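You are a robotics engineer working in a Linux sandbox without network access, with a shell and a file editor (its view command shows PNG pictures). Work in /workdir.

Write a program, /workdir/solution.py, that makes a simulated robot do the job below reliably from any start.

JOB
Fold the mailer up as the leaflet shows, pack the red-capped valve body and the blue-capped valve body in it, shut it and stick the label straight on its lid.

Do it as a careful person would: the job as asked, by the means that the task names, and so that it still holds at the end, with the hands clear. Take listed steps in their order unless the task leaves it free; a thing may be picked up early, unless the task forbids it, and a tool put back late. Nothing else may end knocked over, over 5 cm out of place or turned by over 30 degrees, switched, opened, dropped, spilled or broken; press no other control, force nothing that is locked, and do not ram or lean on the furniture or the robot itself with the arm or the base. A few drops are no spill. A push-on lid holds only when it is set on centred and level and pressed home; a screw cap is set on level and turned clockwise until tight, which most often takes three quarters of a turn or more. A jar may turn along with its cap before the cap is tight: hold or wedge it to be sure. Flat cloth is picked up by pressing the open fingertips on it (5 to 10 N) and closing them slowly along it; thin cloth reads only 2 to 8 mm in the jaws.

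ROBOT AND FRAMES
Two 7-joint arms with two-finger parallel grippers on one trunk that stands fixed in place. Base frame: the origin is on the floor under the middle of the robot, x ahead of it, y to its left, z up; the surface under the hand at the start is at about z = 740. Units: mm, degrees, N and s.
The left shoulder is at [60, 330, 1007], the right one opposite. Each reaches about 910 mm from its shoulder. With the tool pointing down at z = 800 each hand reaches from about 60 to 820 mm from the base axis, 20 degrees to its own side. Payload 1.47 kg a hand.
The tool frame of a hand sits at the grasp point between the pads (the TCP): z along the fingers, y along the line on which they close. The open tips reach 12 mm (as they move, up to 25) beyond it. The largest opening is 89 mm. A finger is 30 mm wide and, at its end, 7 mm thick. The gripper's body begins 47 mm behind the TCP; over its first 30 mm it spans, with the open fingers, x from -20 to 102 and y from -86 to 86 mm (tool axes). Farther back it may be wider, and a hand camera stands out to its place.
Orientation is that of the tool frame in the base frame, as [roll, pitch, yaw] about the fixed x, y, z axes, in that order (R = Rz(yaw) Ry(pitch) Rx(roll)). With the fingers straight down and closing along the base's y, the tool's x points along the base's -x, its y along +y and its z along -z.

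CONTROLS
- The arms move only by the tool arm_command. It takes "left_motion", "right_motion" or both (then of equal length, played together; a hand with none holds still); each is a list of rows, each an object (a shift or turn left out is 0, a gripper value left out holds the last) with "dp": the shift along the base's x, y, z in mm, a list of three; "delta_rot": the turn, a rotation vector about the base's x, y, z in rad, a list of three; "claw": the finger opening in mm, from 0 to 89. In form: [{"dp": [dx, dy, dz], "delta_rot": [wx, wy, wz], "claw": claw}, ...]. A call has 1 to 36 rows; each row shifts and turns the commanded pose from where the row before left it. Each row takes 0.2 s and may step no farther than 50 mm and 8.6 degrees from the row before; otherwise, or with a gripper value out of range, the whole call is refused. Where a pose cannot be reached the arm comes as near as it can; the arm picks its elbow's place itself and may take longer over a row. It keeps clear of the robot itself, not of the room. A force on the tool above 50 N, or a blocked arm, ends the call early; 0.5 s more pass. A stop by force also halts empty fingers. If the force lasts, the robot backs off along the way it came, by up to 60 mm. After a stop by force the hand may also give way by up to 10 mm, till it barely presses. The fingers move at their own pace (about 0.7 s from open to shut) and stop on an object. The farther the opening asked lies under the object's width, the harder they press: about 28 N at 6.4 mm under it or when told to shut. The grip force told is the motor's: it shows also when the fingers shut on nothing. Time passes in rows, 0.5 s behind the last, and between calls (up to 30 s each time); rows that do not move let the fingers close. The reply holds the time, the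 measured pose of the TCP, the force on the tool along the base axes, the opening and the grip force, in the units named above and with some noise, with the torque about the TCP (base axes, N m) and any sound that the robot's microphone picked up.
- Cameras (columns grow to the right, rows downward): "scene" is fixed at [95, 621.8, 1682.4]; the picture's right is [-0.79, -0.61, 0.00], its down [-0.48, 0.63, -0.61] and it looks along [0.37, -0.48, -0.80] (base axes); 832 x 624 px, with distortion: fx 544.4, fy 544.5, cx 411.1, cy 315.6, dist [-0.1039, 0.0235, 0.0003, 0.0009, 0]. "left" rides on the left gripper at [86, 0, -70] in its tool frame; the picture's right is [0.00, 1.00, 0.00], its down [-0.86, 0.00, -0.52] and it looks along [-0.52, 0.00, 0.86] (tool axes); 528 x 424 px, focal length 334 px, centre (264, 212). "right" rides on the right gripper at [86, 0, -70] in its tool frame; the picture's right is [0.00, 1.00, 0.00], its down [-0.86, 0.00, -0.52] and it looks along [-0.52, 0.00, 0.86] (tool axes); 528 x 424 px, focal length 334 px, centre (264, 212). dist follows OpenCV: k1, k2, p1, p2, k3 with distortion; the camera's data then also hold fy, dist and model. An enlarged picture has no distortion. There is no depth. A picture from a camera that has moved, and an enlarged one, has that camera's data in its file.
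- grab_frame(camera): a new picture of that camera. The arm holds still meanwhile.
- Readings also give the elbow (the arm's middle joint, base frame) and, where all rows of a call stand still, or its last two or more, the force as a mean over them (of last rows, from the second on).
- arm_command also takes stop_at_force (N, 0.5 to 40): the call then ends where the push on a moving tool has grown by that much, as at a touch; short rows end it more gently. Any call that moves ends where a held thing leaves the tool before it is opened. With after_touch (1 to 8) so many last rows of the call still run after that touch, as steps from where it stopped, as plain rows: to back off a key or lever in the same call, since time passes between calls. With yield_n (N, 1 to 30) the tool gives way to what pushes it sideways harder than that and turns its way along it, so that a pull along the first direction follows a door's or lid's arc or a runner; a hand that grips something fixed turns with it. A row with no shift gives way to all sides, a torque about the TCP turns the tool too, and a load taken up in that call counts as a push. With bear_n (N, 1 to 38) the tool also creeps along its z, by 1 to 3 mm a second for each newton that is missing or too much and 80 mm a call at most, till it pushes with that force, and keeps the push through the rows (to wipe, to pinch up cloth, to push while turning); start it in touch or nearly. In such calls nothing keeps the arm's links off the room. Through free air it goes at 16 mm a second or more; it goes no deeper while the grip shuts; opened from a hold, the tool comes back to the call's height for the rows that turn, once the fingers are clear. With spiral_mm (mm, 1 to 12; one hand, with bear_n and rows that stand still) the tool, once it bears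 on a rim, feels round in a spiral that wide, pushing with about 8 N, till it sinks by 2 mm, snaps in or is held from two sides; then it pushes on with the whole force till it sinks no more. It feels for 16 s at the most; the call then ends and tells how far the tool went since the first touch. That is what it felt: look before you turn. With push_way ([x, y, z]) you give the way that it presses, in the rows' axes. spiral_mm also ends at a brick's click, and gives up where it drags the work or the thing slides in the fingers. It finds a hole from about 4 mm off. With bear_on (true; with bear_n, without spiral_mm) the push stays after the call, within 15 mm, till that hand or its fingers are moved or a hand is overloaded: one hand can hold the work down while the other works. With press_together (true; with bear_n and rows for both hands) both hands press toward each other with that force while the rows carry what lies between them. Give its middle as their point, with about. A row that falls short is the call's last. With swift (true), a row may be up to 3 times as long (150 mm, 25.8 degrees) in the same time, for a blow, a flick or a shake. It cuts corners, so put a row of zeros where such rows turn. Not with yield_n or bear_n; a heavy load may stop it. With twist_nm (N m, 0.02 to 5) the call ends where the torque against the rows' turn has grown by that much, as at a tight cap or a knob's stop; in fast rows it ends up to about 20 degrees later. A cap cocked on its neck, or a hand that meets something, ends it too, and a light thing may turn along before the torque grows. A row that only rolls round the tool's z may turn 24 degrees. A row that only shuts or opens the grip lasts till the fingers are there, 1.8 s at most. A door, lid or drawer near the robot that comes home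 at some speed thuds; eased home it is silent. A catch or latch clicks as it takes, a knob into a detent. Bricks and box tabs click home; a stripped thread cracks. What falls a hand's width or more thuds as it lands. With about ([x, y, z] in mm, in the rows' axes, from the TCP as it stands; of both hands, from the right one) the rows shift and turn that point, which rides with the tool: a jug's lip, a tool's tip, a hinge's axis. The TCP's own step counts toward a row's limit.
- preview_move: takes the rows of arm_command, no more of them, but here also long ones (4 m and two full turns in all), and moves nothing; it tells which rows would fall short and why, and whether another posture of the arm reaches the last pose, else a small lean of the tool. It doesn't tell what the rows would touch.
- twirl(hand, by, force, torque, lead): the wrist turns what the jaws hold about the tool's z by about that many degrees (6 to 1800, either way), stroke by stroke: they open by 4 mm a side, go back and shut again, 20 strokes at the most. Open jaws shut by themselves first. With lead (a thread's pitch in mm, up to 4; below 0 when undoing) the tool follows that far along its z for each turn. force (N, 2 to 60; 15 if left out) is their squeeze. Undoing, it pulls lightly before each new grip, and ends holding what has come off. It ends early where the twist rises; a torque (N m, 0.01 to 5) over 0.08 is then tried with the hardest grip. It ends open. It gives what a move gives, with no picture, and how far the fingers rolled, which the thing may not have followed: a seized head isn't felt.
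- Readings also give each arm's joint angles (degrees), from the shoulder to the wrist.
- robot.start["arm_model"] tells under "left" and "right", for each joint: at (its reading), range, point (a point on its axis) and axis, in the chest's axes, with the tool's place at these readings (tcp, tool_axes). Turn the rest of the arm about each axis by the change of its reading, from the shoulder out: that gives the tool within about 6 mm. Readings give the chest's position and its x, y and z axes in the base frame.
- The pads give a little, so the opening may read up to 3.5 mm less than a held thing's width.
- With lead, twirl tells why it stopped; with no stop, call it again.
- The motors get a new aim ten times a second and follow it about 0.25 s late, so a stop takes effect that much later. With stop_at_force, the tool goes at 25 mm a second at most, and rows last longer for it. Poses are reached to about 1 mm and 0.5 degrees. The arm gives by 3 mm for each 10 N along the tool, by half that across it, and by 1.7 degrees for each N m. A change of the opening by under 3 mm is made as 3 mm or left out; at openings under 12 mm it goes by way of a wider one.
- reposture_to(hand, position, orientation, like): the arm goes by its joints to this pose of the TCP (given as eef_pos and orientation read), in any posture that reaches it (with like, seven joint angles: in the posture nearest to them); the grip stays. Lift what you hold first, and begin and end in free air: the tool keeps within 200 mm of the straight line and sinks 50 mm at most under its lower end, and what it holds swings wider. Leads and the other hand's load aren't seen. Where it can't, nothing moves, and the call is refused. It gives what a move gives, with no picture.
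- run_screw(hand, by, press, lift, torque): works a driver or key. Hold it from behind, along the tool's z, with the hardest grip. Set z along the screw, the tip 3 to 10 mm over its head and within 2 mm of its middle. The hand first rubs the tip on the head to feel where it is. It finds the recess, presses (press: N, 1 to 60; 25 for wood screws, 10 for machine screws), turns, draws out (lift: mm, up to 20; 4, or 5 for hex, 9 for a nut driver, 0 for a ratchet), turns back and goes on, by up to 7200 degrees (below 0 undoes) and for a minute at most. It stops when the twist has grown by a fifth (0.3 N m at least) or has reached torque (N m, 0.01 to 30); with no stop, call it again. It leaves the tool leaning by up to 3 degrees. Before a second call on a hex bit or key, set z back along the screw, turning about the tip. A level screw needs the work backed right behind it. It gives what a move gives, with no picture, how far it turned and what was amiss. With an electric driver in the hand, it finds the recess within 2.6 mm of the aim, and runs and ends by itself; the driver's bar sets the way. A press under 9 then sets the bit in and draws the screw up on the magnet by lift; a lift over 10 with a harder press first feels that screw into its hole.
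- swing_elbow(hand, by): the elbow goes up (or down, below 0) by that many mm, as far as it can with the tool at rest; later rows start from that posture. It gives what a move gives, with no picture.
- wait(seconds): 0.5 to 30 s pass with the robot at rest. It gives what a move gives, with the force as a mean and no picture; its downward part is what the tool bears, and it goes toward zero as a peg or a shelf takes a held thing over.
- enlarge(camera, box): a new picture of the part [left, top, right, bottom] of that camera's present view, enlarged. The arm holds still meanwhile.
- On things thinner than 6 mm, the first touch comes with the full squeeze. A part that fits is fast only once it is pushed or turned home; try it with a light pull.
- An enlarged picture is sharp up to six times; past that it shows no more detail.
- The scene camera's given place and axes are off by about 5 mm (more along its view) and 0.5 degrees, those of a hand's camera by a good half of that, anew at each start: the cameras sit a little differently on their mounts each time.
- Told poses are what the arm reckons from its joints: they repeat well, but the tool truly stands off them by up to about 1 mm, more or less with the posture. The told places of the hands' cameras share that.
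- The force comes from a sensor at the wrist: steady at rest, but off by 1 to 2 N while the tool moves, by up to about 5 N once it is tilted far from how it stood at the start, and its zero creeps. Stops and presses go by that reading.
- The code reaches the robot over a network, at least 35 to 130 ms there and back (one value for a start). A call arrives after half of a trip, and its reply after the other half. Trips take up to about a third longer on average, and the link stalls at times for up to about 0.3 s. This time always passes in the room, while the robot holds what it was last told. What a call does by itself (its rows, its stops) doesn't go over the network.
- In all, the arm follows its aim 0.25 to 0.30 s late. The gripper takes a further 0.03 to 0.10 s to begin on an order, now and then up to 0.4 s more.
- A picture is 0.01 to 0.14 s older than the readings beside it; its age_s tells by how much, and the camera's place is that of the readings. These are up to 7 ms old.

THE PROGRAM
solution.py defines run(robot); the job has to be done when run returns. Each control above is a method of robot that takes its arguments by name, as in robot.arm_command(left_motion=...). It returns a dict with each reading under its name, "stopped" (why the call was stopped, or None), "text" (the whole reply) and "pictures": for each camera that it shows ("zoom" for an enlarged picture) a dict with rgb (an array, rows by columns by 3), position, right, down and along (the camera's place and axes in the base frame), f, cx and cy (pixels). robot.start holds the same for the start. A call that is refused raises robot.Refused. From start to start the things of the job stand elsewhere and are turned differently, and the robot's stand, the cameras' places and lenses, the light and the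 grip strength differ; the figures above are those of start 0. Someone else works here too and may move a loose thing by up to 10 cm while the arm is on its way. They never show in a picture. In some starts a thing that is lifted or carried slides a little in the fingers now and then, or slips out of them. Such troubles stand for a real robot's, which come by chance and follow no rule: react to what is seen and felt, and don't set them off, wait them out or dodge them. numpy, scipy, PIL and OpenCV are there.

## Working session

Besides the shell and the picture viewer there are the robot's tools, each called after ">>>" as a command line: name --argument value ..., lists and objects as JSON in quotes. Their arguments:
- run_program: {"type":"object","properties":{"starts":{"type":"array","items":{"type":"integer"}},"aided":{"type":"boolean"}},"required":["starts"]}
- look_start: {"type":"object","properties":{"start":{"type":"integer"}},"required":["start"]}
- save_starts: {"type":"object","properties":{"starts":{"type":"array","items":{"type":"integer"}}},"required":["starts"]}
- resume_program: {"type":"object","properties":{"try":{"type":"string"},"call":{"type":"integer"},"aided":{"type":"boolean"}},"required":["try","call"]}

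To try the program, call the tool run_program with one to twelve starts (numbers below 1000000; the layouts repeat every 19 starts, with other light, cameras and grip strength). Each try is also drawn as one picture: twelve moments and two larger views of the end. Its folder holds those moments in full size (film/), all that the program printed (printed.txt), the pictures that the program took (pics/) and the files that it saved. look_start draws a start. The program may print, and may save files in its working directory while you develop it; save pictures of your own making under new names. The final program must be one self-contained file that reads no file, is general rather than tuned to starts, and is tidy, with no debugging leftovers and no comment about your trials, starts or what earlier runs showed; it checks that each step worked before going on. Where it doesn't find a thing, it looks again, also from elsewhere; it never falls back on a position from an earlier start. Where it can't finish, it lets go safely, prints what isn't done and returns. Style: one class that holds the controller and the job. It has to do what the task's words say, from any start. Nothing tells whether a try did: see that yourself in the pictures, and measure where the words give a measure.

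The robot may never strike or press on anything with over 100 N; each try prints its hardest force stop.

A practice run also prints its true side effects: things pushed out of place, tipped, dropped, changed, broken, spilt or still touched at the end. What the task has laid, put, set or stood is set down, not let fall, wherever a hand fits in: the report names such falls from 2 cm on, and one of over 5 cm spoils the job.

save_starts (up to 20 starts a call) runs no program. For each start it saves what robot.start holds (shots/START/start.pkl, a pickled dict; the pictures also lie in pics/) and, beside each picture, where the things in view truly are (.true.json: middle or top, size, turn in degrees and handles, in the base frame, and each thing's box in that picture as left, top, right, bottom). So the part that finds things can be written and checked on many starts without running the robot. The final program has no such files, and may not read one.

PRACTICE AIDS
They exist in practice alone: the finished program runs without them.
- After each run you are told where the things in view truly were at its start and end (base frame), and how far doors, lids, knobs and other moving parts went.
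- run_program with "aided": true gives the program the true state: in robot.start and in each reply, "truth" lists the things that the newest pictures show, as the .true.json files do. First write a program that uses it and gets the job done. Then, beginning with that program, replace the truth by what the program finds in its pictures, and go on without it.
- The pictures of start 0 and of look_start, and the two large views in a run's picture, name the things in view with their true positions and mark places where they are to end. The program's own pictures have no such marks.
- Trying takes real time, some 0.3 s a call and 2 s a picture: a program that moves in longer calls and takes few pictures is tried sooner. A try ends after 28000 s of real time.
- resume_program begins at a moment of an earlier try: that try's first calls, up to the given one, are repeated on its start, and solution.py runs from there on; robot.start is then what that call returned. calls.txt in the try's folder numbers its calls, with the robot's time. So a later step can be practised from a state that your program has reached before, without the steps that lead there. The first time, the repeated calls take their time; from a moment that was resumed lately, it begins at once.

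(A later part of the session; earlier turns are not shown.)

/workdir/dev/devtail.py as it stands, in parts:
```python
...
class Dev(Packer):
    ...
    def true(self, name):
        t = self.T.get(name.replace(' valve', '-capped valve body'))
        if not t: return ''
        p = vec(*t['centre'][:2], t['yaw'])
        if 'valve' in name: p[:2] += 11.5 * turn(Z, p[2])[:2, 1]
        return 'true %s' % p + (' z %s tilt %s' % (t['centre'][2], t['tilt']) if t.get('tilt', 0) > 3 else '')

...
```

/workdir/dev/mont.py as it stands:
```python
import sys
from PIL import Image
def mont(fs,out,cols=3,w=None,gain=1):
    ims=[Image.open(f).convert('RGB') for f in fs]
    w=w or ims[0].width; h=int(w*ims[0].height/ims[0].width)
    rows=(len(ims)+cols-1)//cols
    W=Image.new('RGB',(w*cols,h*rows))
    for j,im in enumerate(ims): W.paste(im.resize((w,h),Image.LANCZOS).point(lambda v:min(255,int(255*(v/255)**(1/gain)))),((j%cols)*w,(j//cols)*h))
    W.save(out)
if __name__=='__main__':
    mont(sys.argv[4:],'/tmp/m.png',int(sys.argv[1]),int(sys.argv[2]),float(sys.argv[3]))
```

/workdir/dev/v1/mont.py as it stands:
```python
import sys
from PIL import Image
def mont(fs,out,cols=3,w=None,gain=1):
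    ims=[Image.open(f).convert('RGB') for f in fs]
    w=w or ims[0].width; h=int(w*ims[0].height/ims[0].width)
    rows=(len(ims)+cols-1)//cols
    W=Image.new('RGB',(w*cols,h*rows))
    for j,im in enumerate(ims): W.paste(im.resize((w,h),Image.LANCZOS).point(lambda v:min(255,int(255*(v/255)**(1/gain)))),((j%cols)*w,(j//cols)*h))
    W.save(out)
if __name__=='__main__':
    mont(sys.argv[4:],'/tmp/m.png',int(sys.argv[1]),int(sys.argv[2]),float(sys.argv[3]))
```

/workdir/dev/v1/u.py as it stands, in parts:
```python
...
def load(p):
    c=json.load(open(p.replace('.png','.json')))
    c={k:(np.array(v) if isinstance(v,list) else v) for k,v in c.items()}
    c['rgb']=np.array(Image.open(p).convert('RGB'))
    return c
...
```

>>> run_program --starts '[49,51,54,57,58,59,60,61]' --aided true

```text
start 49: the program ran to its end; ended at 689 s after 401 calls; force stops 0; side effects: none; picture: runs/087_start49/film.png
truly, at the start (base frame, mm): mailer middle [482.0, -99.0, 741.0], turned -107.0 degrees; red-capped valve body middle [360.0, 103.0, 767.0], turned 153.0 degrees; mailer inside top [486.0, -100.0, 743.0], turned -107.0 degrees; blue-capped valve body middle [550.0, 362.0, 767.0], turned -97.0 degrees; label middle [486.0, -442.0, 815.0], turned -115.0 degrees; mailer right back ear middle [523.0, -243.0, 741.0], turned to 0.0 degrees (shut 90.0, open 0.0); mailer right outer wall middle [438.0, -239.0, 741.0], turned to -0.0 degrees (shut 90.0, open 0.0); mailer right wall top middle [426.0, -278.0, 741.0], turned to 0.0 degrees (shut 90.0, open 0.0); mailer right inner wall middle [414.0, -316.0, 741.0], turned to 0.0 degrees (shut 90.0, open 0.0); mailer right lid wing middle [602.0, -267.0, 741.0], turned to 0.0 degrees (shut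 90.0, open 0.0); mailer right front ear middle [366.0, -194.0, 741.0], turned to -0.0 degrees (shut 90.0, open 0.0); mailer back wall middle [562.0, -124.0, 741.0], turned to -0.0 degrees (shut 90.0, open 0.0); label feeder middle [529.0, -462.0, 777.0], turned -115.0 degrees; mailer lid middle [641.0, -149.0, 741.0], turned to -0.0 degrees (shut 90.0, open 0.0); mailer front wall middle [402.0, -74.0, 741.0], turned to -0.0 degrees (shut 90.0, open 0.0); mailer tuck flap middle [716.0, -172.0, 741.0], turned to -0.0 degrees (shut 90.0, open 0.0)
truly, at the end (base frame, mm): mailer middle [459.0, -37.0, 741.0], turned -88.0 degrees; label middle [461.0, -60.0, 816.0], turned -87.0 degrees; mailer right wall top middle [462.0, -142.0, 817.0], turned to 82.6 degrees (shut 90.0, open 0.0); mailer right lid wing middle [465.0, -133.0, 788.0], turned to 91.1 degrees (shut 90.0, open 0.0); mailer right outer wall middle [463.0, -145.0, 779.0], turned to 89.7 degrees (shut 90.0, open 0.0); mailer right inner wall middle [462.0, -138.0, 781.0], turned to 96.8 degrees (shut 90.0, open 0.0); mailer left wall top middle [455.0, 68.0, 817.0], turned to 82.8 degrees (shut 90.0, open 0.0); label feeder middle [529.0, -462.0, 777.0], turned -115.0 degrees; mailer left outer wall middle [455.0, 72.0, 779.0], turned to 89.7 degrees (shut 90.0, open 0.0); mailer left lid wing middle [458.0, 59.0, 788.0], turned to 93.1 degrees (shut 90.0, open 0.0); mailer lid middle [459.0, -37.0, 815.0], turned to 91.5 degrees (shut 90.0, open 0.0); mailer left inner wall middle [455.0, 64.0, 781.0], turned to 96.6 degrees (shut 90.0, open 0.0); mailer front wall middle [412.0, -39.0, 779.0], turned to 89.3 degrees (shut 90.0, open 0.0); mailer tuck flap middle [415.0, -38.0, 778.0], turned to 88.2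 degrees (shut 90.0, open 0.0); mailer back wall middle [504.0, -35.0, 779.0], turned to 91.0 degrees (shut 90.0, open 0.0)
truly, parts that move: mailer right back ear turns from 90 (shut) to 0 (open) degrees: 0 at the start, 0 to 132.8 on the way, 89.4 at the end; mailer right outer wall turns from 90 (shut) to 0 (open) degrees: -0 at the start, -0 to 90.3 on the way, 89.7 at the end; mailer right wall top turns from 90 (shut) to 0 (open) degrees: 0 at the start, -0.1 to 99.5 on the way, 82.6 at the end; mailer right inner wall turns from 90 (shut) to 0 (open) degrees: 0 at the start, 0 to 109.5 on the way, 96.8 at the end; mailer right lid wing turns from 90 (shut) to 0 (open) degrees: 0 at the start, 0 to 157.2 on the way, 91.1 at the end; mailer right front ear turns from 90 (shut) to 0 (open) degrees: -0 at the start, -0 to 147.8 on the way, 89.4 at the end; mailer back wall turns from 90 (shut) to 0 (open) degrees: -0 at the start, -0 to 125.8 on the way, 91 at the end; mailer lid turns from 90 (shut) to 0 (open) degrees: -0 at the start, -1.5 to 91.5 on the way, 91.5 at the end

start 51: the program ran to its end; ended at 679 s after 400 calls; force stops 0; side effects: none; picture: runs/087_start51/film.png
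truly, at the start (base frame, mm): mailer middle [360.0, -38.0, 741.0], turned -115.0 degrees; red-capped valve body middle [324.0, 338.0, 767.0], turned 155.0 degrees; mailer inside top [364.0, -40.0, 743.0], turned -115.0 degrees; blue-capped valve body middle [398.0, 478.0, 767.0], turned 72.0 degrees; mailer back wall middle [436.0, -74.0, 741.0], turned to -0.0 degrees (shut 90.0, open 0.0); mailer lid middle [511.0, -109.0, 741.0], turned to -0.0 degrees (shut 90.0, open 0.0); mailer right back ear middle [382.0, -187.0, 741.0], turned to 0.0 degrees (shut 90.0, open 0.0); mailer right lid wing middle [457.0, -220.0, 741.0], turned to 0.0 degrees (shut 90.0, open 0.0); mailer tuck flap middle [582.0, -142.0, 741.0], turned to -0.0 degrees (shut 90.0, open 0.0); mailer left back ear middle [488.0, 41.0, 741.0], turned to 0.0 degrees (shut 90.0, open 0.0); mailer left lid wing middle [562.0, 4.0, 741.0], turned to 0.0 degrees (shut 90.0, open 0.0); mailer left inner wall middle [456.0, 167.0, 741.0], turned to 0.0 degrees (shut 90.0, open 0.0); mailer left outer wall middle [422.0, 94.0, 741.0], turned to -0.0 degrees (shut 90.0, open 0.0); mailer front wall middle [284.0, -3.0, 741.0], turned to -0.0 degrees (shut 90.0, open 0.0); label feeder middle [372.0, -323.0, 777.0], turned -68.0 degrees; mailer left wall top middle [439.0, 131.0, 741.0], turned to 0.0 degrees (shut 90.0, open 0.0)
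truly, at the end (base frame, mm): mailer middle [459.0, 94.0, 741.0], turned -89.0 degrees; label middle [460.0, 70.0, 817.0], turned -88.0 degrees; mailer left wall top middle [457.0, 199.0, 817.0], turned to 82.7 degrees (shut 90.0, open 0.0); label feeder middle [372.0, -323.0, 777.0], turned -68.0 degrees; mailer left lid wing middle [460.0, 191.0, 788.0], turned to 89.2 degrees (shut 90.0, open 0.0); mailer left outer wall middle [457.0, 202.0, 779.0], turned to 89.7 degrees (shut 90.0, open 0.0); mailer left inner wall middle [457.0, 195.0, 781.0], turned to 96.7 degrees (shut 90.0, open 0.0); mailer lid middle [459.0, 94.0, 815.0], turned to 91.5 degrees (shut 90.0, open 0.0); mailer tuck flap middle [415.0, 93.0, 778.0], turned to 88.2 degrees (shut 90.0, open 0.0); mailer front wall middle [412.0, 93.0, 779.0], turned to 89.3 degrees (shut 90.0, open 0.0); mailer back wall middle [505.0, 95.0, 779.0], turned to 91.0 degrees (shut 90.0, open 0.0); leaflet middle [706.0, 464.0, 873.0], turned -88.0 degrees; mailer right wall top middle [461.0, -11.0, 817.0], turned to 82.6 degrees (shut 90.0, open 0.0); mailer right outer wall middle [462.0, -15.0, 779.0], turned to 89.7 degrees (shut 90.0, open 0.0); mailer right inner wall middle [461.0, -7.0, 781.0], turned to 96.8 degrees (shut 90.0, open 0.0)
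truly, parts that move: mailer back wall turns from 90 (shut) to 0 (open) degrees: -0 at the start, -0 to 126.1 on the way, 91 at the end; mailer lid turns from 90 (shut) to 0 (open) degrees: -0 at the start, -0.1 to 91.5 on the way, 91.5 at the end; mailer right back ear turns from 90 (shut) to 0 (open) degrees: 0 at the start, 0 to 130.7 on the way, 89.4 at the end; mailer right lid wing turns from 90 (shut) to 0 (open) degrees: 0 at the start, 0 to 159.3 on the way, 92.3 at the end; mailer tuck flap turns from 90 (shut) to 0 (open) degrees: -0 at the start, -0.2 to 115.8 on the way, 88.2 at the end; mailer left back ear turns from 90 (shut) to 0 (open) degrees: 0 at the start, 0 to 135 on the way, 89.4 at the end; mailer left lid wing turns from 90 (shut) to 0 (open) degrees: 0 at the start, 0 to 158.1 on the way, 89.2 at the end; mailer left inner wall turns from 90 (shut) to 0 (open) degrees: 0 at the start, 0 to 109.9 on the way, 96.7 at the end

start 54: the program ran to its end; ended at 743 s after 422 calls; force stops 0; side effects: none; picture: runs/087_start54/film.png
truly, at the start (base frame, mm): mailer middle [519.0, 95.0, 741.0], turned 173.0 degrees; red-capped valve body middle [316.0, 402.0, 767.0], turned -33.0 degrees; mailer inside top [519.0, 91.0, 743.0], turned 173.0 degrees; blue-capped valve body middle [519.0, 336.0, 767.0], turned -143.0 degrees; label middle [340.0, -405.0, 815.0], turned -113.0 degrees; mailer lid middle [500.0, -71.0, 741.0], turned to -0.0 degrees (shut 90.0, open 0.0); mailer tuck flap middle [490.0, -149.0, 741.0], turned to -0.0 degrees (shut 90.0, open 0.0); mailer right lid wing middle [377.0, -54.0, 741.0], turned to 0.0 degrees (shut 90.0, open 0.0); mailer right front ear middle [405.0, 191.0, 741.0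], turned to -0.0 degrees (shut 90.0, open 0.0); mailer back wall middle [509.0, 11.0, 741.0], turned to -0.0 degrees (shut 90.0, open 0.0); mailer front wall middle [529.0, 178.0, 741.0], turned to -0.0 degrees (shut 90.0, open 0.0); mailer right back ear middle [385.0, 28.0, 741.0], turned to 0.0 degrees (shut 90.0, open 0.0); mailer left lid wing middle [623.0, -84.0, 741.0], turned to 0.0 degrees (shut 90.0, open 0.0); mailer right outer wall middle [374.0, 112.0, 741.0], turned to -0.0 degrees (shut 90.0, open 0.0); mailer left back ear middle [634.0, -2.0, 741.0], turned to 0.0 degrees (shut 90.0, open 0.0); mailer right wall top middle [334.0, 117.0, 741.0], turned to 0.0 degrees (shut 90.0, open 0.0)
truly, at the end (base frame, mm): mailer middle [459.0, 106.0, 741.0], turned -89.0 degrees; label middle [459.0, 84.0, 816.0], turned -88.0 degrees; mailer left wall top middle [457.0, 211.0, 817.0], turned to 83.2 degrees (shut 90.0, open 0.0); mailer left lid wing middle [460.0, 202.0, 788.0], turned to 91.5 degrees (shut 90.0, open 0.0); mailer left outer wall middle [457.0, 215.0, 779.0], turned to 89.7 degrees (shut 90.0, open 0.0); mailer left inner wall middle [457.0, 207.0, 781.0], turned to 96.2 degrees (shut 90.0, open 0.0); label feeder middle [384.0, -423.0, 777.0], turned -113.0 degrees; mailer lid middle [460.0, 106.0, 815.0], turned to 91.5 degrees (shut 90.0, open 0.0); mailer tuck flap middle [415.0, 105.0, 778.0], turned to 88.2 degrees (shut 90.0, open 0.0); mailer front wall middle [412.0, 105.0, 779.0], turned to 89.3 degrees (shut 90.0, open 0.0); mailer back wall middle [505.0, 107.0, 779.0], turned to 91.0 degrees (shut 90.0, open 0.0); mailer right wall top middle [462.0, 1.0, 817.0], turned to 82.5 degrees (shut 90.0, open 0.0); leaflet middle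 [771.0, 394.0, 873.0], turned -88.0 degrees; mailer right inner wall middle [462.0, 5.0, 781.0], turned to 96.9 degrees (shut 90.0, open 0.0); mailer right outer wall middle [462.0, -2.0, 779.0], turned to 89.7 degrees (shut 90.0, open 0.0)
truly, parts that move: mailer lid turns from 90 (shut) to 0 (open) degrees: -0 at the start, -1.9 to 91.5 on the way, 91.5 at the end; mailer tuck flap turns from 90 (shut) to 0 (open) degrees: -0 at the start, -0 to 115.4 on the way, 88.2 at the end; mailer right lid wing turns from 90 (shut) to 0 (open) degrees: 0 at the start, 0 to 156.9 on the way, 91.1 at the end; mailer right front ear turns from 90 (shut) to 0 (open) degrees: -0 at the start, -0 to 149.5 on the way, 89.4 at the end; mailer back wall turns from 90 (shut) to 0 (open) degrees: -0 at the start, -0 to 127.2 on the way, 91 at the end; mailer front wall turns from 90 (shut) to 0 (open) degrees: -0 at the start, -0 to 104.4 on the way, 89.3 at the end; mailer right back ear turns from 90 (shut) to 0 (open) degrees: 0 at the start, 0 to 130.9 on the way, 89.4 at the end; mailer left lid wing turns from 90 (shut) to 0 (open) degrees: 0 at the start, 0 to 157.9 on the way, 91.5 at the end

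start 57: the program ran to its end; ended at 698 s after 421 calls; force stops 0; side effects: none; picture: runs/087_start57/film.png
truly, at the start (base frame, mm): mailer middle [433.0, -17.0, 741.0], turned -91.0 degrees; red-capped valve body middle [501.0, 235.0, 767.0], turned 120.0 degrees; mailer inside top [437.0, -18.0, 743.0], turned -91.0 degrees; blue-capped valve body middle [385.0, 436.0, 767.0], turned 178.0 degrees; label middle [450.0, -371.0, 815.0], turned -93.0 degrees; mailer right outer wall middle [429.0, -163.0, 741.0], turned to -0.0 degrees (shut 90.0, open 0.0); mailer right back ear middle [512.0, -145.0, 741.0], turned to 0.0 degrees (shut 90.0, open 0.0); mailer right wall top middle [428.0, -204.0, 741.0], turned to 0.0 degrees (shut 90.0, open 0.0); mailer right front ear middle [347.0, -141.0, 741.0], turned to -0.0 degrees (shut 90.0, open 0.0); mailer back wall middle [517.0, -19.0, 741.0], turned to -0.0 degrees (shut 90.0, open 0.0); mailer right inner wall middle [427.0, -244.0, 741.0], turned to 0.0 degrees (shut 90.0, open 0.0); mailer front wall middle [349.0, -15.0, 741.0], turned to -0.0 degrees (shut 90.0, open 0.0); mailer right lid wing middle [594.0, -145.0, 741.0], turned to 0.0 degrees (shut 90.0, open 0.0); mailer lid middle [599.0, -22.0, 741.0], turned to -0.0 degrees (shut 90.0, open 0.0); mailer left inner wall middle [438.0, 209.0, 741.0], turned to -0.0 degrees (shut 90.0, open 0.0); mailer left wall top middle [437.0, 169.0, 741.0], turned to -0.0 degrees (shut 90.0, open 0.0)
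truly, at the end (base frame, mm): mailer middle [460.0, 46.0, 741.0], turned -88.0 degrees; label middle [459.0, 23.0, 817.0], turned -88.0 degrees; mailer left wall top middle [456.0, 151.0, 817.0], turned to 83.4 degrees (shut 90.0, open 0.0); label feeder middle [498.0, -374.0, 777.0], turned -93.0 degrees; mailer left lid wing middle [460.0, 142.0, 788.0], turned to 91.3 degrees (shut 90.0, open 0.0); mailer left outer wall middle [456.0, 154.0, 779.0], turned to 89.7 degrees (shut 90.0, open 0.0); mailer left inner wall middle [456.0, 147.0, 781.0], turned to 96.0 degrees (shut 90.0, open 0.0); mailer left back ear middle [482.0, 152.0, 777.0], turned to 89.4 degrees (shut 90.0, open 0.0); mailer right wall top middle [463.0, -59.0, 817.0], turned to 83.0 degrees (shut 90.0, open 0.0); mailer lid middle [460.0, 46.0, 815.0], turned to 91.5 degrees (shut 90.0, open 0.0); mailer right outer wall middle [463.0, -63.0, 779.0], turned to 89.7 degrees (shut 90.0, open 0.0); mailer right lid wing middle [466.0, -50.0, 788.0], turned to 91.6 degrees (shut 90.0, open 0.0); mailer right inner wall middle [463.0, -55.0, 781.0], turned to 96.5 degrees (shut 90.0, open 0.0); mailer tuck flap middle [416.0, 45.0, 778.0], turned to 88.2 degrees (shut 90.0, open 0.0); mailer back wall middle [505.0, 47.0, 779.0], turned to 91.0 degrees (shut 90.0, open 0.0); mailer front wall middle [413.0, 44.0, 779.0], turned to 89.3 degrees (shut 90.0, open 0.0)
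truly, parts that move: mailer right outer wall turns from 90 (shut) to 0 (open) degrees: -0 at the start, -0 to 90.3 on the way, 89.7 at the end; mailer right back ear turns from 90 (shut) to 0 (open) degrees: 0 at the start, 0 to 130.5 on the way, 89.4 at the end; mailer right wall top turns from 90 (shut) to 0 (open) degrees: 0 at the start, -0.1 to 99.4 on the way, 83 at the end; mailer right front ear turns from 90 (shut) to 0 (open) degrees: -0 at the start, -0 to 154.2 on the way, 89.4 at the end; mailer back wall turns from 90 (shut) to 0 (open) degrees: -0 at the start, -0 to 126.4 on the way, 91 at the end; mailer right inner wall turns from 90 (shut) to 0 (open) degrees: 0 at the start, 0 to 109.6 on the way, 96.5 at the end; mailer front wall turns from 90 (shut) to 0 (open) degrees: -0 at the start, -0 to 102.1 on the way, 89.3 at the end; mailer right lid wing turns from 90 (shut) to 0 (open) degrees: 0 at the start, 0 to 157.9 on the way, 91.6 at the end
Trouble in carrying the red valve: the grip is lost.
Trouble in packing the red valve: the red valve is not in its place.

start 58: the program ran to its end; ended at 691 s after 402 calls; force stops 0; side effects: none; picture: runs/087_start58/film.png
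truly, at the start (base frame, mm): mailer middle [512.0, -7.0, 741.0], turned -84.0 degrees; red-capped valve body middle [693.0, 255.0, 767.0], turned 63.0 degrees; mailer inside top [516.0, -7.0, 743.0], turned -84.0 degrees; blue-capped valve body middle [667.0, 352.0, 767.0], turned 175.0 degrees; label middle [636.0, -392.0, 815.0], turned -66.0 degrees; mailer right front ear middle [442.0, -140.0, 741.0], turned to -0.0 degrees (shut 90.0, open 0.0); mailer right wall top middle [530.0, -193.0, 741.0], turned to 0.0 degrees (shut 90.0, open 0.0); mailer right outer wall middle [526.0, -152.0, 741.0], turned to -0.0 degrees (shut 90.0, open 0.0); mailer right inner wall middle [534.0, -233.0, 741.0], turned to 0.0 degrees (shut 90.0, open 0.0); mailer front wall middle [428.0, -15.0, 741.0], turned to -0.0 degrees (shut 90.0, open 0.0); mailer right back ear middle [606.0, -124.0, 741.0], turned to 0.0 degrees (shut 90.0, open 0.0); mailer back wall middle [595.0, 1.0, 741.0], turned to -0.0 degrees (shut 90.0, open 0.0); mailer right lid wing middle [688.0, -114.0, 741.0], turned to 0.0 degrees (shut 90.0, open 0.0); label feeder middle [679.0, -372.0, 777.0], turned -66.0 degrees
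truly, at the end (base frame, mm): mailer middle [494.0, 93.0, 741.0], turned -89.0 degrees; label middle [496.0, 69.0, 817.0], turned -89.0 degrees; mailer left wall top middle [492.0, 198.0, 817.0], turned to 82.1 degrees (shut 90.0, open 0.0); mailer left lid wing middle [496.0, 189.0, 788.0], turned to 92.2 degrees (shut 90.0, open 0.0); mailer left outer wall middle [492.0, 201.0, 779.0], turned to 89.7 degrees (shut 90.0, open 0.0); mailer left inner wall middle [492.0, 194.0, 781.0], turned to 97.3 degrees (shut 90.0, open 0.0); mailer lid middle [495.0, 93.0, 815.0], turned to 91.5 degrees (shut 90.0, open 0.0); mailer front wall middle [447.0, 92.0, 779.0], turned to 89.3 degrees (shut 90.0, open 0.0); mailer tuck flap middle [450.0, 92.0, 778.0], turned to 88.2 degrees (shut 90.0, open 0.0); mailer back wall middle [540.0, 94.0, 779.0], turned to 91.0 degrees (shut 90.0, open 0.0); mailer right wall top middle [496.0, -12.0, 817.0], turned to 82.3 degrees (shut 90.0, open 0.0); label feeder middle [679.0, -372.0, 777.0], turned -66.0 degrees; mailer right outer wall middle [496.0, -16.0, 779.0], turned to 89.7 degrees (shut 90.0, open 0.0); mailer right inner wall middle [496.0, -8.0, 781.0], turned to 97.1 degrees (shut 90.0, open 0.0)
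truly, parts that move: mailer right front ear turns from 90 (shut) to 0 (open) degrees: -0 at the start, -0 to 149.8 on the way, 89.4 at the end; mailer right wall top turns from 90 (shut) to 0 (open) degrees: 0 at the start, 0 to 99.3 on the way, 82.3 at the end; mailer right outer wall turns from 90 (shut) to 0 (open) degrees: -0 at the start, -0.2 to 90.3 on the way, 89.7 at the end; mailer right inner wall turns from 90 (shut) to 0 (open) degrees: 0 at the start, 0 to 109.7 on the way, 97.1 at the end; mailer front wall turns from 90 (shut) to 0 (open) degrees: -0 at the start, -0.1 to 102.6 on the way, 89.3 at the end; mailer right back ear turns from 90 (shut) to 0 (open) degrees: 0 at the start, 0 to 131.6 on the way, 89.4 at the end; mailer back wall turns from 90 (shut) to 0 (open) degrees: -0 at the start, -1 to 127 on the way, 91 at the end; mailer right lid wing turns from 90 (shut) to 0 (open) degrees: 0 at the start, 0 to 157.8 on the way, 91.4 at the end

start 59: the program ran to its end; ended at 693 s after 414 calls; force stops 0; side effects: none; picture: runs/087_start59/film.png
truly, at the start (base frame, mm): mailer middle [375.0, -112.0, 741.0], turned -126.0 degrees; red-capped valve body middle [325.0, 251.0, 767.0], turned -172.0 degrees; mailer inside top [379.0, -114.0, 743.0], turned -126.0 degrees; blue-capped valve body middle [426.0, 250.0, 767.0], turned -104.0 degrees; label middle [440.0, -473.0, 815.0], turned -66.0 degrees; mailer left inner wall middle [508.0, 72.0, 741.0], turned to 0.0 degrees (shut 90.0, open 0.0); mailer left wall top middle [485.0, 40.0, 741.0], turned to 0.0 degrees (shut 90.0, open 0.0); mailer right back ear middle [369.0, -261.0, 741.0], turned to 0.0 degrees (shut 90.0, open 0.0); mailer left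 front ear middle [382.0, 38.0, 741.0], turned to -0.0 degrees (shut 90.0, open 0.0); mailer left outer wall middle [461.0, 7.0, 741.0], turned to -0.0 degrees (shut 90.0, open 0.0); mailer back wall middle [444.0, -161.0, 741.0], turned to -0.0 degrees (shut 90.0, open 0.0); mailer right lid wing middle [436.0, -309.0, 741.0], turned to 0.0 degrees (shut 90.0, open 0.0); mailer lid middle [510.0, -209.0, 741.0], turned to -0.0 degrees (shut 90.0, open 0.0); mailer right outer wall middle [290.0, -230.0, 741.0], turned to -0.0 degrees (shut 90.0, open 0.0); mailer right wall top middle [266.0, -263.0, 741.0], turned to 0.0 degrees (shut 90.0, open 0.0); mailer right inner wall middle [243.0, -295.0, 741.0], turned to 0.0 degrees (shut 90.0, open 0.0)
truly, at the end (base frame, mm): label middle [461.0, -35.0, 817.0], turned -88.0 degrees; mailer right wall top middle [463.0, -117.0, 817.0], turned to 82.7 degrees (shut 90.0, open 0.0); mailer left wall top middle [457.0, 93.0, 817.0], turned to 83.7 degrees (shut 90.0, open 0.0); leaflet middle [689.0, 307.0, 873.0], turned -84.0 degrees; label feeder middle [484.0, -454.0, 777.0], turned -66.0 degrees; mailer right outer wall middle [463.0, -120.0, 779.0], turned to 89.7 degrees (shut 90.0, open 0.0); mailer right lid wing middle [466.0, -108.0, 788.0], turned to 92.1 degrees (shut 90.0, open 0.0); mailer right inner wall middle [463.0, -113.0, 781.0], turned to 96.7 degrees (shut 90.0, open 0.0); mailer left outer wall middle [457.0, 97.0, 779.0], turned to 89.7 degrees (shut 90.0, open 0.0); mailer left lid wing middle [460.0, 85.0, 788.0], turned to 89.5 degrees (shut 90.0, open 0.0); mailer left inner wall middle [457.0, 89.0, 781.0], turned to 95.7 degrees (shut 90.0, open 0.0); mailer lid middle [460.0, -12.0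, 815.0], turned to 91.5 degrees (shut 90.0, open 0.0); mailer front wall middle [413.0, -13.0, 779.0], turned to 89.3 degrees (shut 90.0, open 0.0); mailer tuck flap middle [416.0, -13.0, 778.0], turned to 88.2 degrees (shut 90.0, open 0.0); mailer back wall middle [506.0, -11.0, 779.0], turned to 91.0 degrees (shut 90.0, open 0.0)
truly, parts that move: mailer left inner wall turns from 90 (shut) to 0 (open) degrees: 0 at the start, 0 to 109.7 on the way, 95.7 at the end; mailer left wall top turns from 90 (shut) to 0 (open) degrees: 0 at the start, 0 to 100.2 on the way, 83.7 at the end; mailer right back ear turns from 90 (shut) to 0 (open) degrees: 0 at the start, 0 to 128.8 on the way, 89.4 at the end; mailer left front ear turns from 90 (shut) to 0 (open) degrees: -0 at the start, -0 to 147 on the way, 89.4 at the end; mailer left outer wall turns from 90 (shut) to 0 (open) degrees: -0 at the start, -0.1 to 90.3 on the way, 89.7 at the end; mailer back wall turns from 90 (shut) to 0 (open) degrees: -0 at the start, -0 to 125.7 on the way, 91 at the end; mailer right lid wing turns from 90 (shut) to 0 (open) degrees: 0 at the start, 0 to 159.3 on the way, 92.1 at the end; mailer lid turns from 90 (shut) to 0 (open) degrees: -0 at the start, -1 to 91.5 on the way, 91.5 at the end

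start 60: the program ran to its end; ended at 688 s after 407 calls; force stops 0; side effects: none; picture: runs/087_start60/film.png
truly, at the start (base frame, mm): mailer middle [357.0, 75.0, 741.0], turned -110.0 degrees; red-capped valve body middle [298.0, 304.0, 767.0], turned -41.0 degrees; mailer inside top [361.0, 73.0, 743.0], turned -110.0 degrees; blue-capped valve body middle [402.0, 527.0, 767.0], turned -66.0 degrees; mailer lid middle [514.0, 18.0, 741.0], turned to -0.0 degrees (shut 90.0, open 0.0); mailer tuck flap middle [588.0, -10.0, 741.0], turned to -0.0 degrees (shut 90.0, open 0.0); mailer back wall middle [437.0, 46.0, 741.0], turned to -0.0 degrees (shut 90.0, open 0.0); mailer right lid wing middle [469.0, -98.0, 741.0], turned to 0.0 degrees (shut 90.0, open 0.0); mailer left lid wing middle [555.0, 135.0, 741.0], turned to 0.0 degrees (shut 90.0, open 0.0); mailer right back ear middle [392.0, -71.0, 741.0], turned to 0.0 degrees (shut 90.0, open 0.0); mailer left back ear middle [478.0, 164.0, 741.0], turned to 0.0 degrees (shut 90.0, open 0.0); mailer right outer wall middle [307.0, -62.0, 741.0], turned to -0.0 degrees (shut 90.0, open 0.0); label feeder middle [487.0, -257.0, 777.0], turned -108.0 degrees; mailer left outer wall middle [408.0, 212.0, 741.0], turned to -0.0 degrees (shut 90.0, open 0.0); mailer right wall top middle [293.0, -101.0, 741.0], turned to 0.0 degrees (shut 90.0, open 0.0); mailer left inner wall middle [435.0, 288.0, 741.0], turned to 0.0 degrees (shut 90.0, open 0.0)
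truly, at the end (base frame, mm): mailer middle [459.0, 119.0, 741.0], turned -88.0 degrees; label middle [459.0, 89.0, 816.0], turned -88.0 degrees; mailer left wall top middle [456.0, 225.0, 817.0], turned to 86.4 degrees (shut 90.0, open 0.0); mailer left lid wing middle [459.0, 215.0, 788.0], turned to 93.8 degrees (shut 90.0, open 0.0); mailer left outer wall middle [456.0, 228.0, 779.0], turned to 89.6 degrees (shut 90.0, open 0.0); mailer left inner wall middle [456.0, 221.0, 780.0], turned to 93.0 degrees (shut 90.0, open 0.0); label feeder middle [487.0, -257.0, 777.0], turned -108.0 degrees; mailer lid middle [459.0, 119.0, 815.0], turned to 91.5 degrees (shut 90.0, open 0.0); mailer tuck flap middle [415.0, 118.0, 778.0], turned to 88.2 degrees (shut 90.0, open 0.0); mailer front wall middle [412.0, 118.0, 779.0], turned to 89.3 degrees (shut 90.0, open 0.0); mailer back wall middle [505.0, 121.0, 779.0], turned to 91.0 degrees (shut 90.0, open 0.0); leaflet middle [695.0, 448.0, 873.0], turned -94.0 degrees; mailer right wall top middle [462.0, 14.0, 817.0], turned to 86.2 degrees (shut 90.0, open 0.0); mailer right lid wing middle [465.0, 24.0, 788.0], turned to 93.3 degrees (shut 90.0, open 0.0); mailer right inner wall middle [461.0, 18.0, 780.0], turned to 93.2 degrees (shut 90.0, open 0.0); mailer right front ear middle [435.0, 14.0, 778.0], turned to 89.4 degrees (shut 90.0, open 0.0)
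truly, parts that move: mailer lid turns from 90 (shut) to 0 (open) degrees: -0 at the start, -2.2 to 91.5 on the way, 91.5 at the end; mailer tuck flap turns from 90 (shut) to 0 (open) degrees: -0 at the start, -0 to 119.2 on the way, 88.2 at the end; mailer back wall turns from 90 (shut) to 0 (open) degrees: -0 at the start, -0 to 127.5 on the way, 91 at the end; mailer right lid wing turns from 90 (shut) to 0 (open) degrees: 0 at the start, 0 to 160.9 on the way, 93.3 at the end; mailer left lid wing turns from 90 (shut) to 0 (open) degrees: 0 at the start, 0 to 163.1 on the way, 93.8 at the end; mailer right back ear turns from 90 (shut) to 0 (open) degrees: 0 at the start, 0 to 135.6 on the way, 89.4 at the end; mailer left back ear turns from 90 (shut) to 0 (open) degrees: 0 at the start, 0 to 137.1 on the way, 89.4 at the end; mailer right outer wall turns from 90 (shut) to 0 (open) degrees: -0 at the start, -0.1 to 90.3 on the way, 89.6 at the end

start 61: the program ran to its end; ended at 664 s after 400 calls; force stops 0; side effects: none; picture: runs/087_start61/film.png
truly, at the start (base frame, mm): mailer middle [360.0, -17.0, 741.0], turned -103.0 degrees; red-capped valve body middle [320.0, 342.0, 767.0], turned 66.0 degrees; mailer inside top [364.0, -17.0, 743.0], turned -103.0 degrees; blue-capped valve body middle [525.0, 424.0, 767.0], turned 106.0 degrees; label middle [468.0, -426.0, 815.0], turned -55.0 degrees; mailer right back ear middle [413.0, -157.0, 741.0], turned to 0.0 degrees (shut 90.0, open 0.0); mailer back wall middle [442.0, -35.0, 741.0], turned to -0.0 degrees (shut 90.0, open 0.0); mailer right lid wing middle [494.0, -173.0, 741.0], turned to 0.0 degrees (shut 90.0, open 0.0); mailer lid middle [523.0, -53.0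, 741.0], turned to -0.0 degrees (shut 90.0, open 0.0); mailer left inner wall middle [409.0, 205.0, 741.0], turned to 0.0 degrees (shut 90.0, open 0.0); mailer left wall top middle [401.0, 166.0, 741.0], turned to 0.0 degrees (shut 90.0, open 0.0); mailer right outer wall middle [328.0, -159.0, 741.0], turned to -0.0 degrees (shut 90.0, open 0.0); mailer left outer wall middle [392.0, 126.0, 741.0], turned to -0.0 degrees (shut 90.0, open 0.0); mailer tuck flap middle [600.0, -70.0, 741.0], turned to -0.0 degrees (shut 90.0, open 0.0); mailer right wall top middle [319.0, -199.0, 741.0], turned to 0.0 degrees (shut 90.0, open 0.0); mailer left back ear middle [468.0, 88.0, 741.0], turned to 0.0 degrees (shut 90.0, open 0.0)
truly, at the end (base frame, mm): mailer middle [459.0, 46.0, 741.0], turned -88.0 degrees; label middle [460.0, 22.0, 817.0], turned -87.0 degrees; mailer left wall top middle [455.0, 151.0, 817.0], turned to 83.2 degrees (shut 90.0, open 0.0); mailer left lid wing middle [459.0, 142.0, 788.0], turned to 92.0 degrees (shut 90.0, open 0.0); mailer left outer wall middle [455.0, 154.0, 779.0], turned to 89.7 degrees (shut 90.0, open 0.0); mailer left inner wall middle [455.0, 147.0, 781.0], turned to 96.2 degrees (shut 90.0, open 0.0); label feeder middle [507.0, -398.0, 777.0], turned -55.0 degrees; mailer right wall top middle [462.0, -59.0, 817.0], turned to 82.8 degrees (shut 90.0, open 0.0); mailer lid middle [459.0, 46.0, 815.0], turned to 91.5 degrees (shut 90.0, open 0.0); mailer right outer wall middle [462.0, -63.0, 779.0], turned to 89.7 degrees (shut 90.0, open 0.0); mailer right inner wall middle [462.0, -55.0, 781.0], turned to 96.6 degrees (shut 90.0, open 0.0); mailer back wall middle [504.0, 47.0, 779.0], turned to 91.0 degrees (shut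 90.0, open 0.0); mailer tuck flap middle [415.0, 44.0, 778.0], turned to 88.2 degrees (shut 90.0, open 0.0); mailer front wall middle [412.0, 44.0, 779.0], turned to 89.3 degrees (shut 90.0, open 0.0); leaflet middle [806.0, 297.0, 873.0], turned -83.0 degrees
truly, parts that move: mailer right back ear turns from 90 (shut) to 0 (open) degrees: 0 at the start, 0 to 132.3 on the way, 89.4 at the end; mailer back wall turns from 90 (shut) to 0 (open) degrees: -0 at the start, -0 to 127.4 on the way, 91 at the end; mailer right lid wing turns from 90 (shut) to 0 (open) degrees: 0 at the start, 0 to 157.4 on the way, 91.3 at the end; mailer lid turns from 90 (shut) to 0 (open) degrees: -0 at the start, -2.2 to 91.5 on the way, 91.5 at the end; mailer left inner wall turns from 90 (shut) to 0 (open) degrees: 0 at the start, 0 to 109.8 on the way, 96.2 at the end; mailer left wall top turns from 90 (shut) to 0 (open) degrees: 0 at the start, 0 to 99.6 on the way, 83.2 at the end; mailer right outer wall turns from 90 (shut) to 0 (open) degrees: -0 at the start, -0.3 to 90.3 on the way, 89.7 at the end; mailer left outer wall turns from 90 (shut) to 0 (open) degrees: -0 at the start, -0.1 to 90.3 on the way, 89.7 at the end
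```

View /workdir/runs/087_start57/film.png

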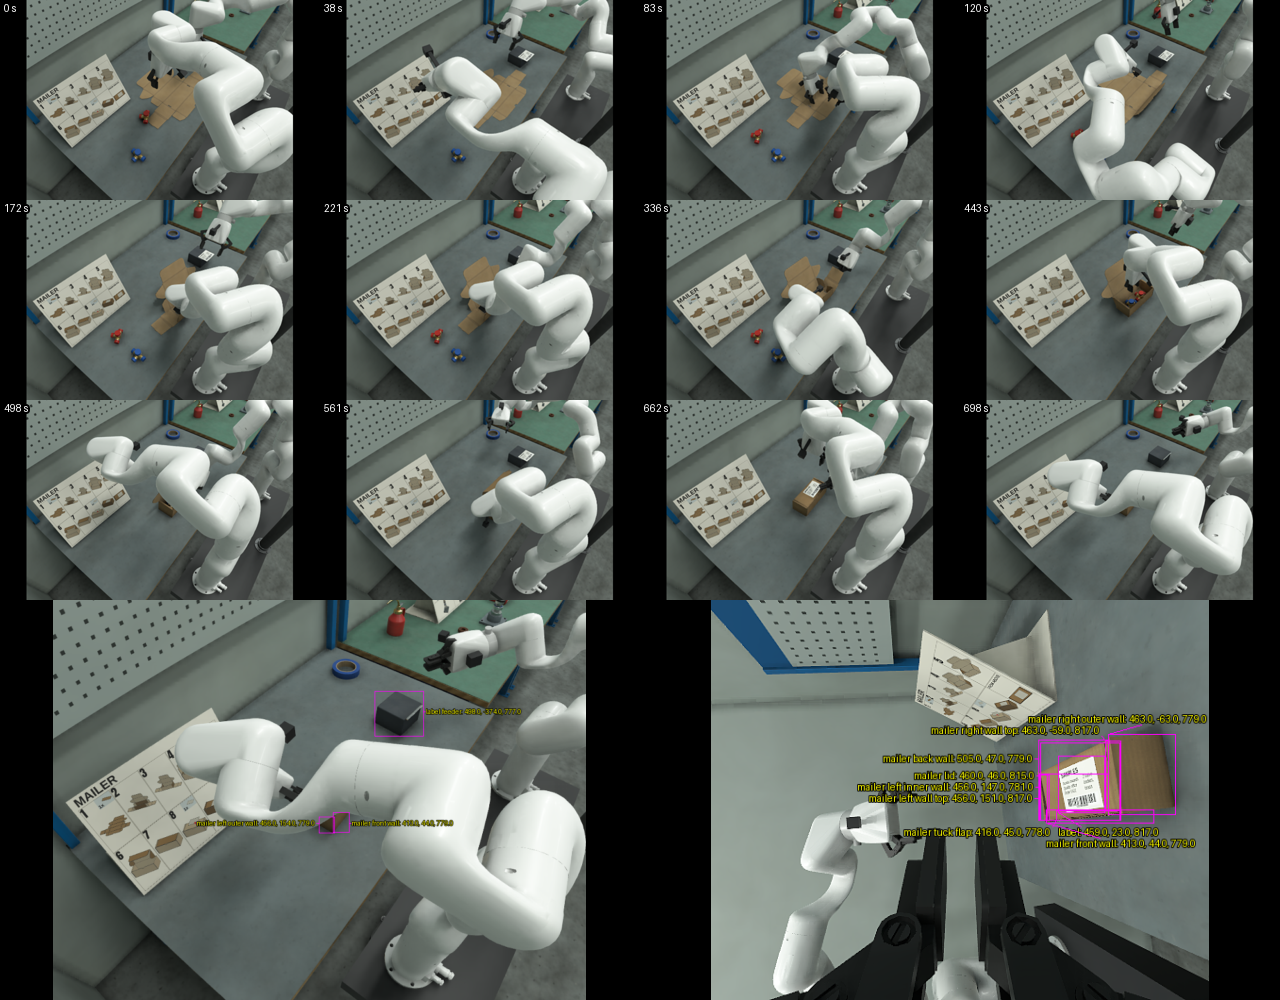

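```bash
cd /workdir && ls runs | head -20; ls runs/00*/pics | head -40; W=150 dev/ps 57 13 14; python3 - <<'E'
import json,glob
for f in glob.glob('/workdir/shots/0/pics/*scene*.true.json'):
    for t in json.load(open(f))['things']:
        if 'label' in t['name'] or 'valve' in t['name'] or t['name'] in('mailer lid','leaflet'): print(t)
E
```

```text
002_start7
003_start7
004_start0
005_start0
006_start0
007_start0
008_start0
009_start0
010_start0
011_start0
012_start0
013_start0
014_start0
015_start0
016_start0
017_start0
018_start0
019_start0
020_start0
021_start0
runs/002_start7/pics:
000_left.json
000_left.png
000_right.json
000_right.png
000_scene.json
000_scene.png
001_zoom.json
001_zoom.png

runs/003_start7/pics:
000_left.json
000_left.png
000_right.json
000_right.png
000_scene.json
000_scene.png
001_zoom.json
001_zoom.png
002_zoom.json
002_zoom.png
003_zoom.json
003_zoom.png
004_zoom.json
004_zoom.png
005_zoom.json
005_zoom.png
006_zoom.json
006_zoom.png
007_zoom.json
007_zoom.png
008_zoom.json
008_zoom.png
009_zoom.json
009_zoom.png
010_zoom.json
010_zoom.png
011_zoom.json
011_zoom.png
012_zoom.json
628 #### 13 laying the label on
631 fit paper [449.2 -370.4 -93.6] 1.0 true [450. -371. -93.]
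636 fit card [457.1 46.9 -88.8] 0.89 true [459. 46. -88.]
645 . peel r [441.5 -46.1 78.3] F [-3 -4 10] w 0.7 g 23
646 . peel r [442.1 -46.4 89.5] F [-2 -3 0] w 0.4 g 23
648 . peel r [442.4 -46.9 134.1] F [-2 -3 0] w 0.4 g 23
648 preview every row is in reach
652 . label r [47.5 -28.4 130.4] F [-1 -3 0] w 0.4 g 23
652 fit card [457.1 46.7 -88.8] 0.76 true [459. 46. -88.]
652 fit paper [456.6 27. -88.6] 0.88 true [456. 23. -85.] z 852.0 tilt 26
654 . label r [47.9 -27.8 111.8] F [-1 -3 0] w 0.4 g 24
656 . label r [47.8 -27.9 91.5] F [-1 -3 0] w 0.4 g 23
665 . label l [0.5 6.4 98.6] F [2 0 0] w 0.0 g 23
668 . label l [0.9 7. 79.3] F [0 -2 7] w 0.0 g 22
672 . label l [0.3 6.4 76.5] F [-1 -3 8] w 0.0 g 22 r [85.6 -55.2 105.5] F [-2 -3 0] w 11.8 g 0
672 . label l [0.4 6.5 76.5] F [-1 -3 8] w 0.0 g 23 r [85.1 -55.2 195.2] F [-1 -3 0] w 11.8 g 0
676 end 459,46,741/-88/0 bw=91 fw=89 liw=96 llw=91 lwt=83 l=92 riw=96 rwt=83 tf=88 label 459,23,817/-88/2
677 #### 14 pressing the label on
679 . rub l [26.2 -1.2 82.1] F [2 0 -1] w 0.0 g 23
681 . rub l [25.7 -1.5 76.2] F [-1 -3 8] w 0.0 g 22
682 . rub l [55. -0. 84.] F [2 0 0] w 0.0 g 23
684 . rub l [55.9 -0.3 76.2] F [-1 -3 8] w 0.0 g 21
686 . rub l [-12.9 -0.8 84. ] F [2 0 0] w 0.0 g 22
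688 . rub l [-13. -0.4 76.1] F [-1 -3 8] w 0.0 g 22
696 fit card [457.6 46.7 -88.9] 0.87 true [460. 46. -88.]
696 fit paper [457.6 24.4 -88.9] 1.0 true [459. 23. -88.]
698 end 460,46,741/-88/0 bw=91 fw=89 liw=96 llw=91 lwt=83 l=92 riw=96 rlw=92 rwt=83 tf=88 label 459,23,817/-88/3
{'name': 'red-capped valve body', 'centre': [501.0, 235.0, 767.0], 'size': [78.0, 54.0, 54.0], 'yaw': 120.0, 'tilt': 0, 'foot_top_z': [740.0, 794.0], 'box': [354, 359, 384, 399]}
{'name': 'blue-capped valve body', 'centre': [385.0, 436.0, 767.0], 'size': [78.0, 54.0, 54.0], 'yaw': 178.0, 'tilt': 0, 'foot_top_z': [740.0, 794.0], 'box': [329, 467, 371, 509]}
{'name': 'label', 'centre': [450.0, -371.0, 815.0], 'size': [100.0, 70.0, 0.0], 'yaw': -93.0, 'tilt': 0, 'foot_top_z': [815.0, 816.0], 'box': [522, 186, 569, 219]}
```

```bash
cd /workdir && ls runs/003_start7/pics/*zoom.png | wc -l; python3 dev/mont.py 4 320 1.1 $(ls runs/003_start7/pics/*zoom.png | tail -8)
```

```text
27
```

View /tmp/m.png

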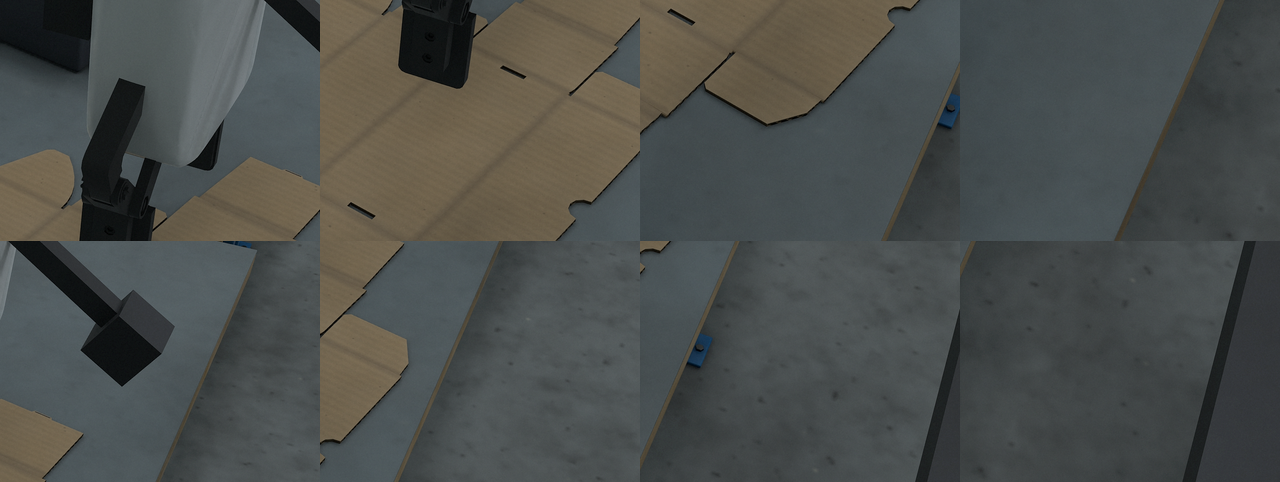

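```bash
cd /workdir && python3 dev/mont.py 3 430 1.2 $(ls runs/003_start7/pics/*zoom.png | head -6)
```

```text
(no output)
```

View /tmp/m.png

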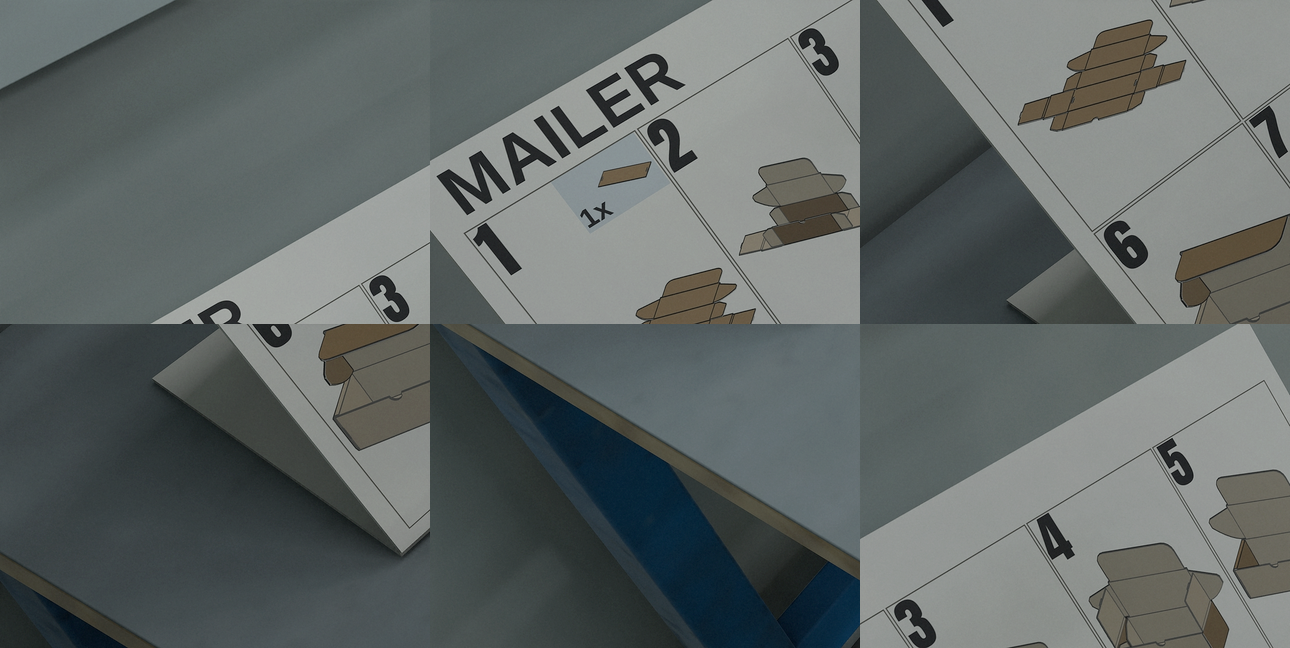

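```bash
cd /workdir && python3 dev/mont.py 3 430 1.3 $(ls runs/003_start7/pics/*zoom.png | sed -n '7,9p;12,14p')
```

```text
(no output)
```

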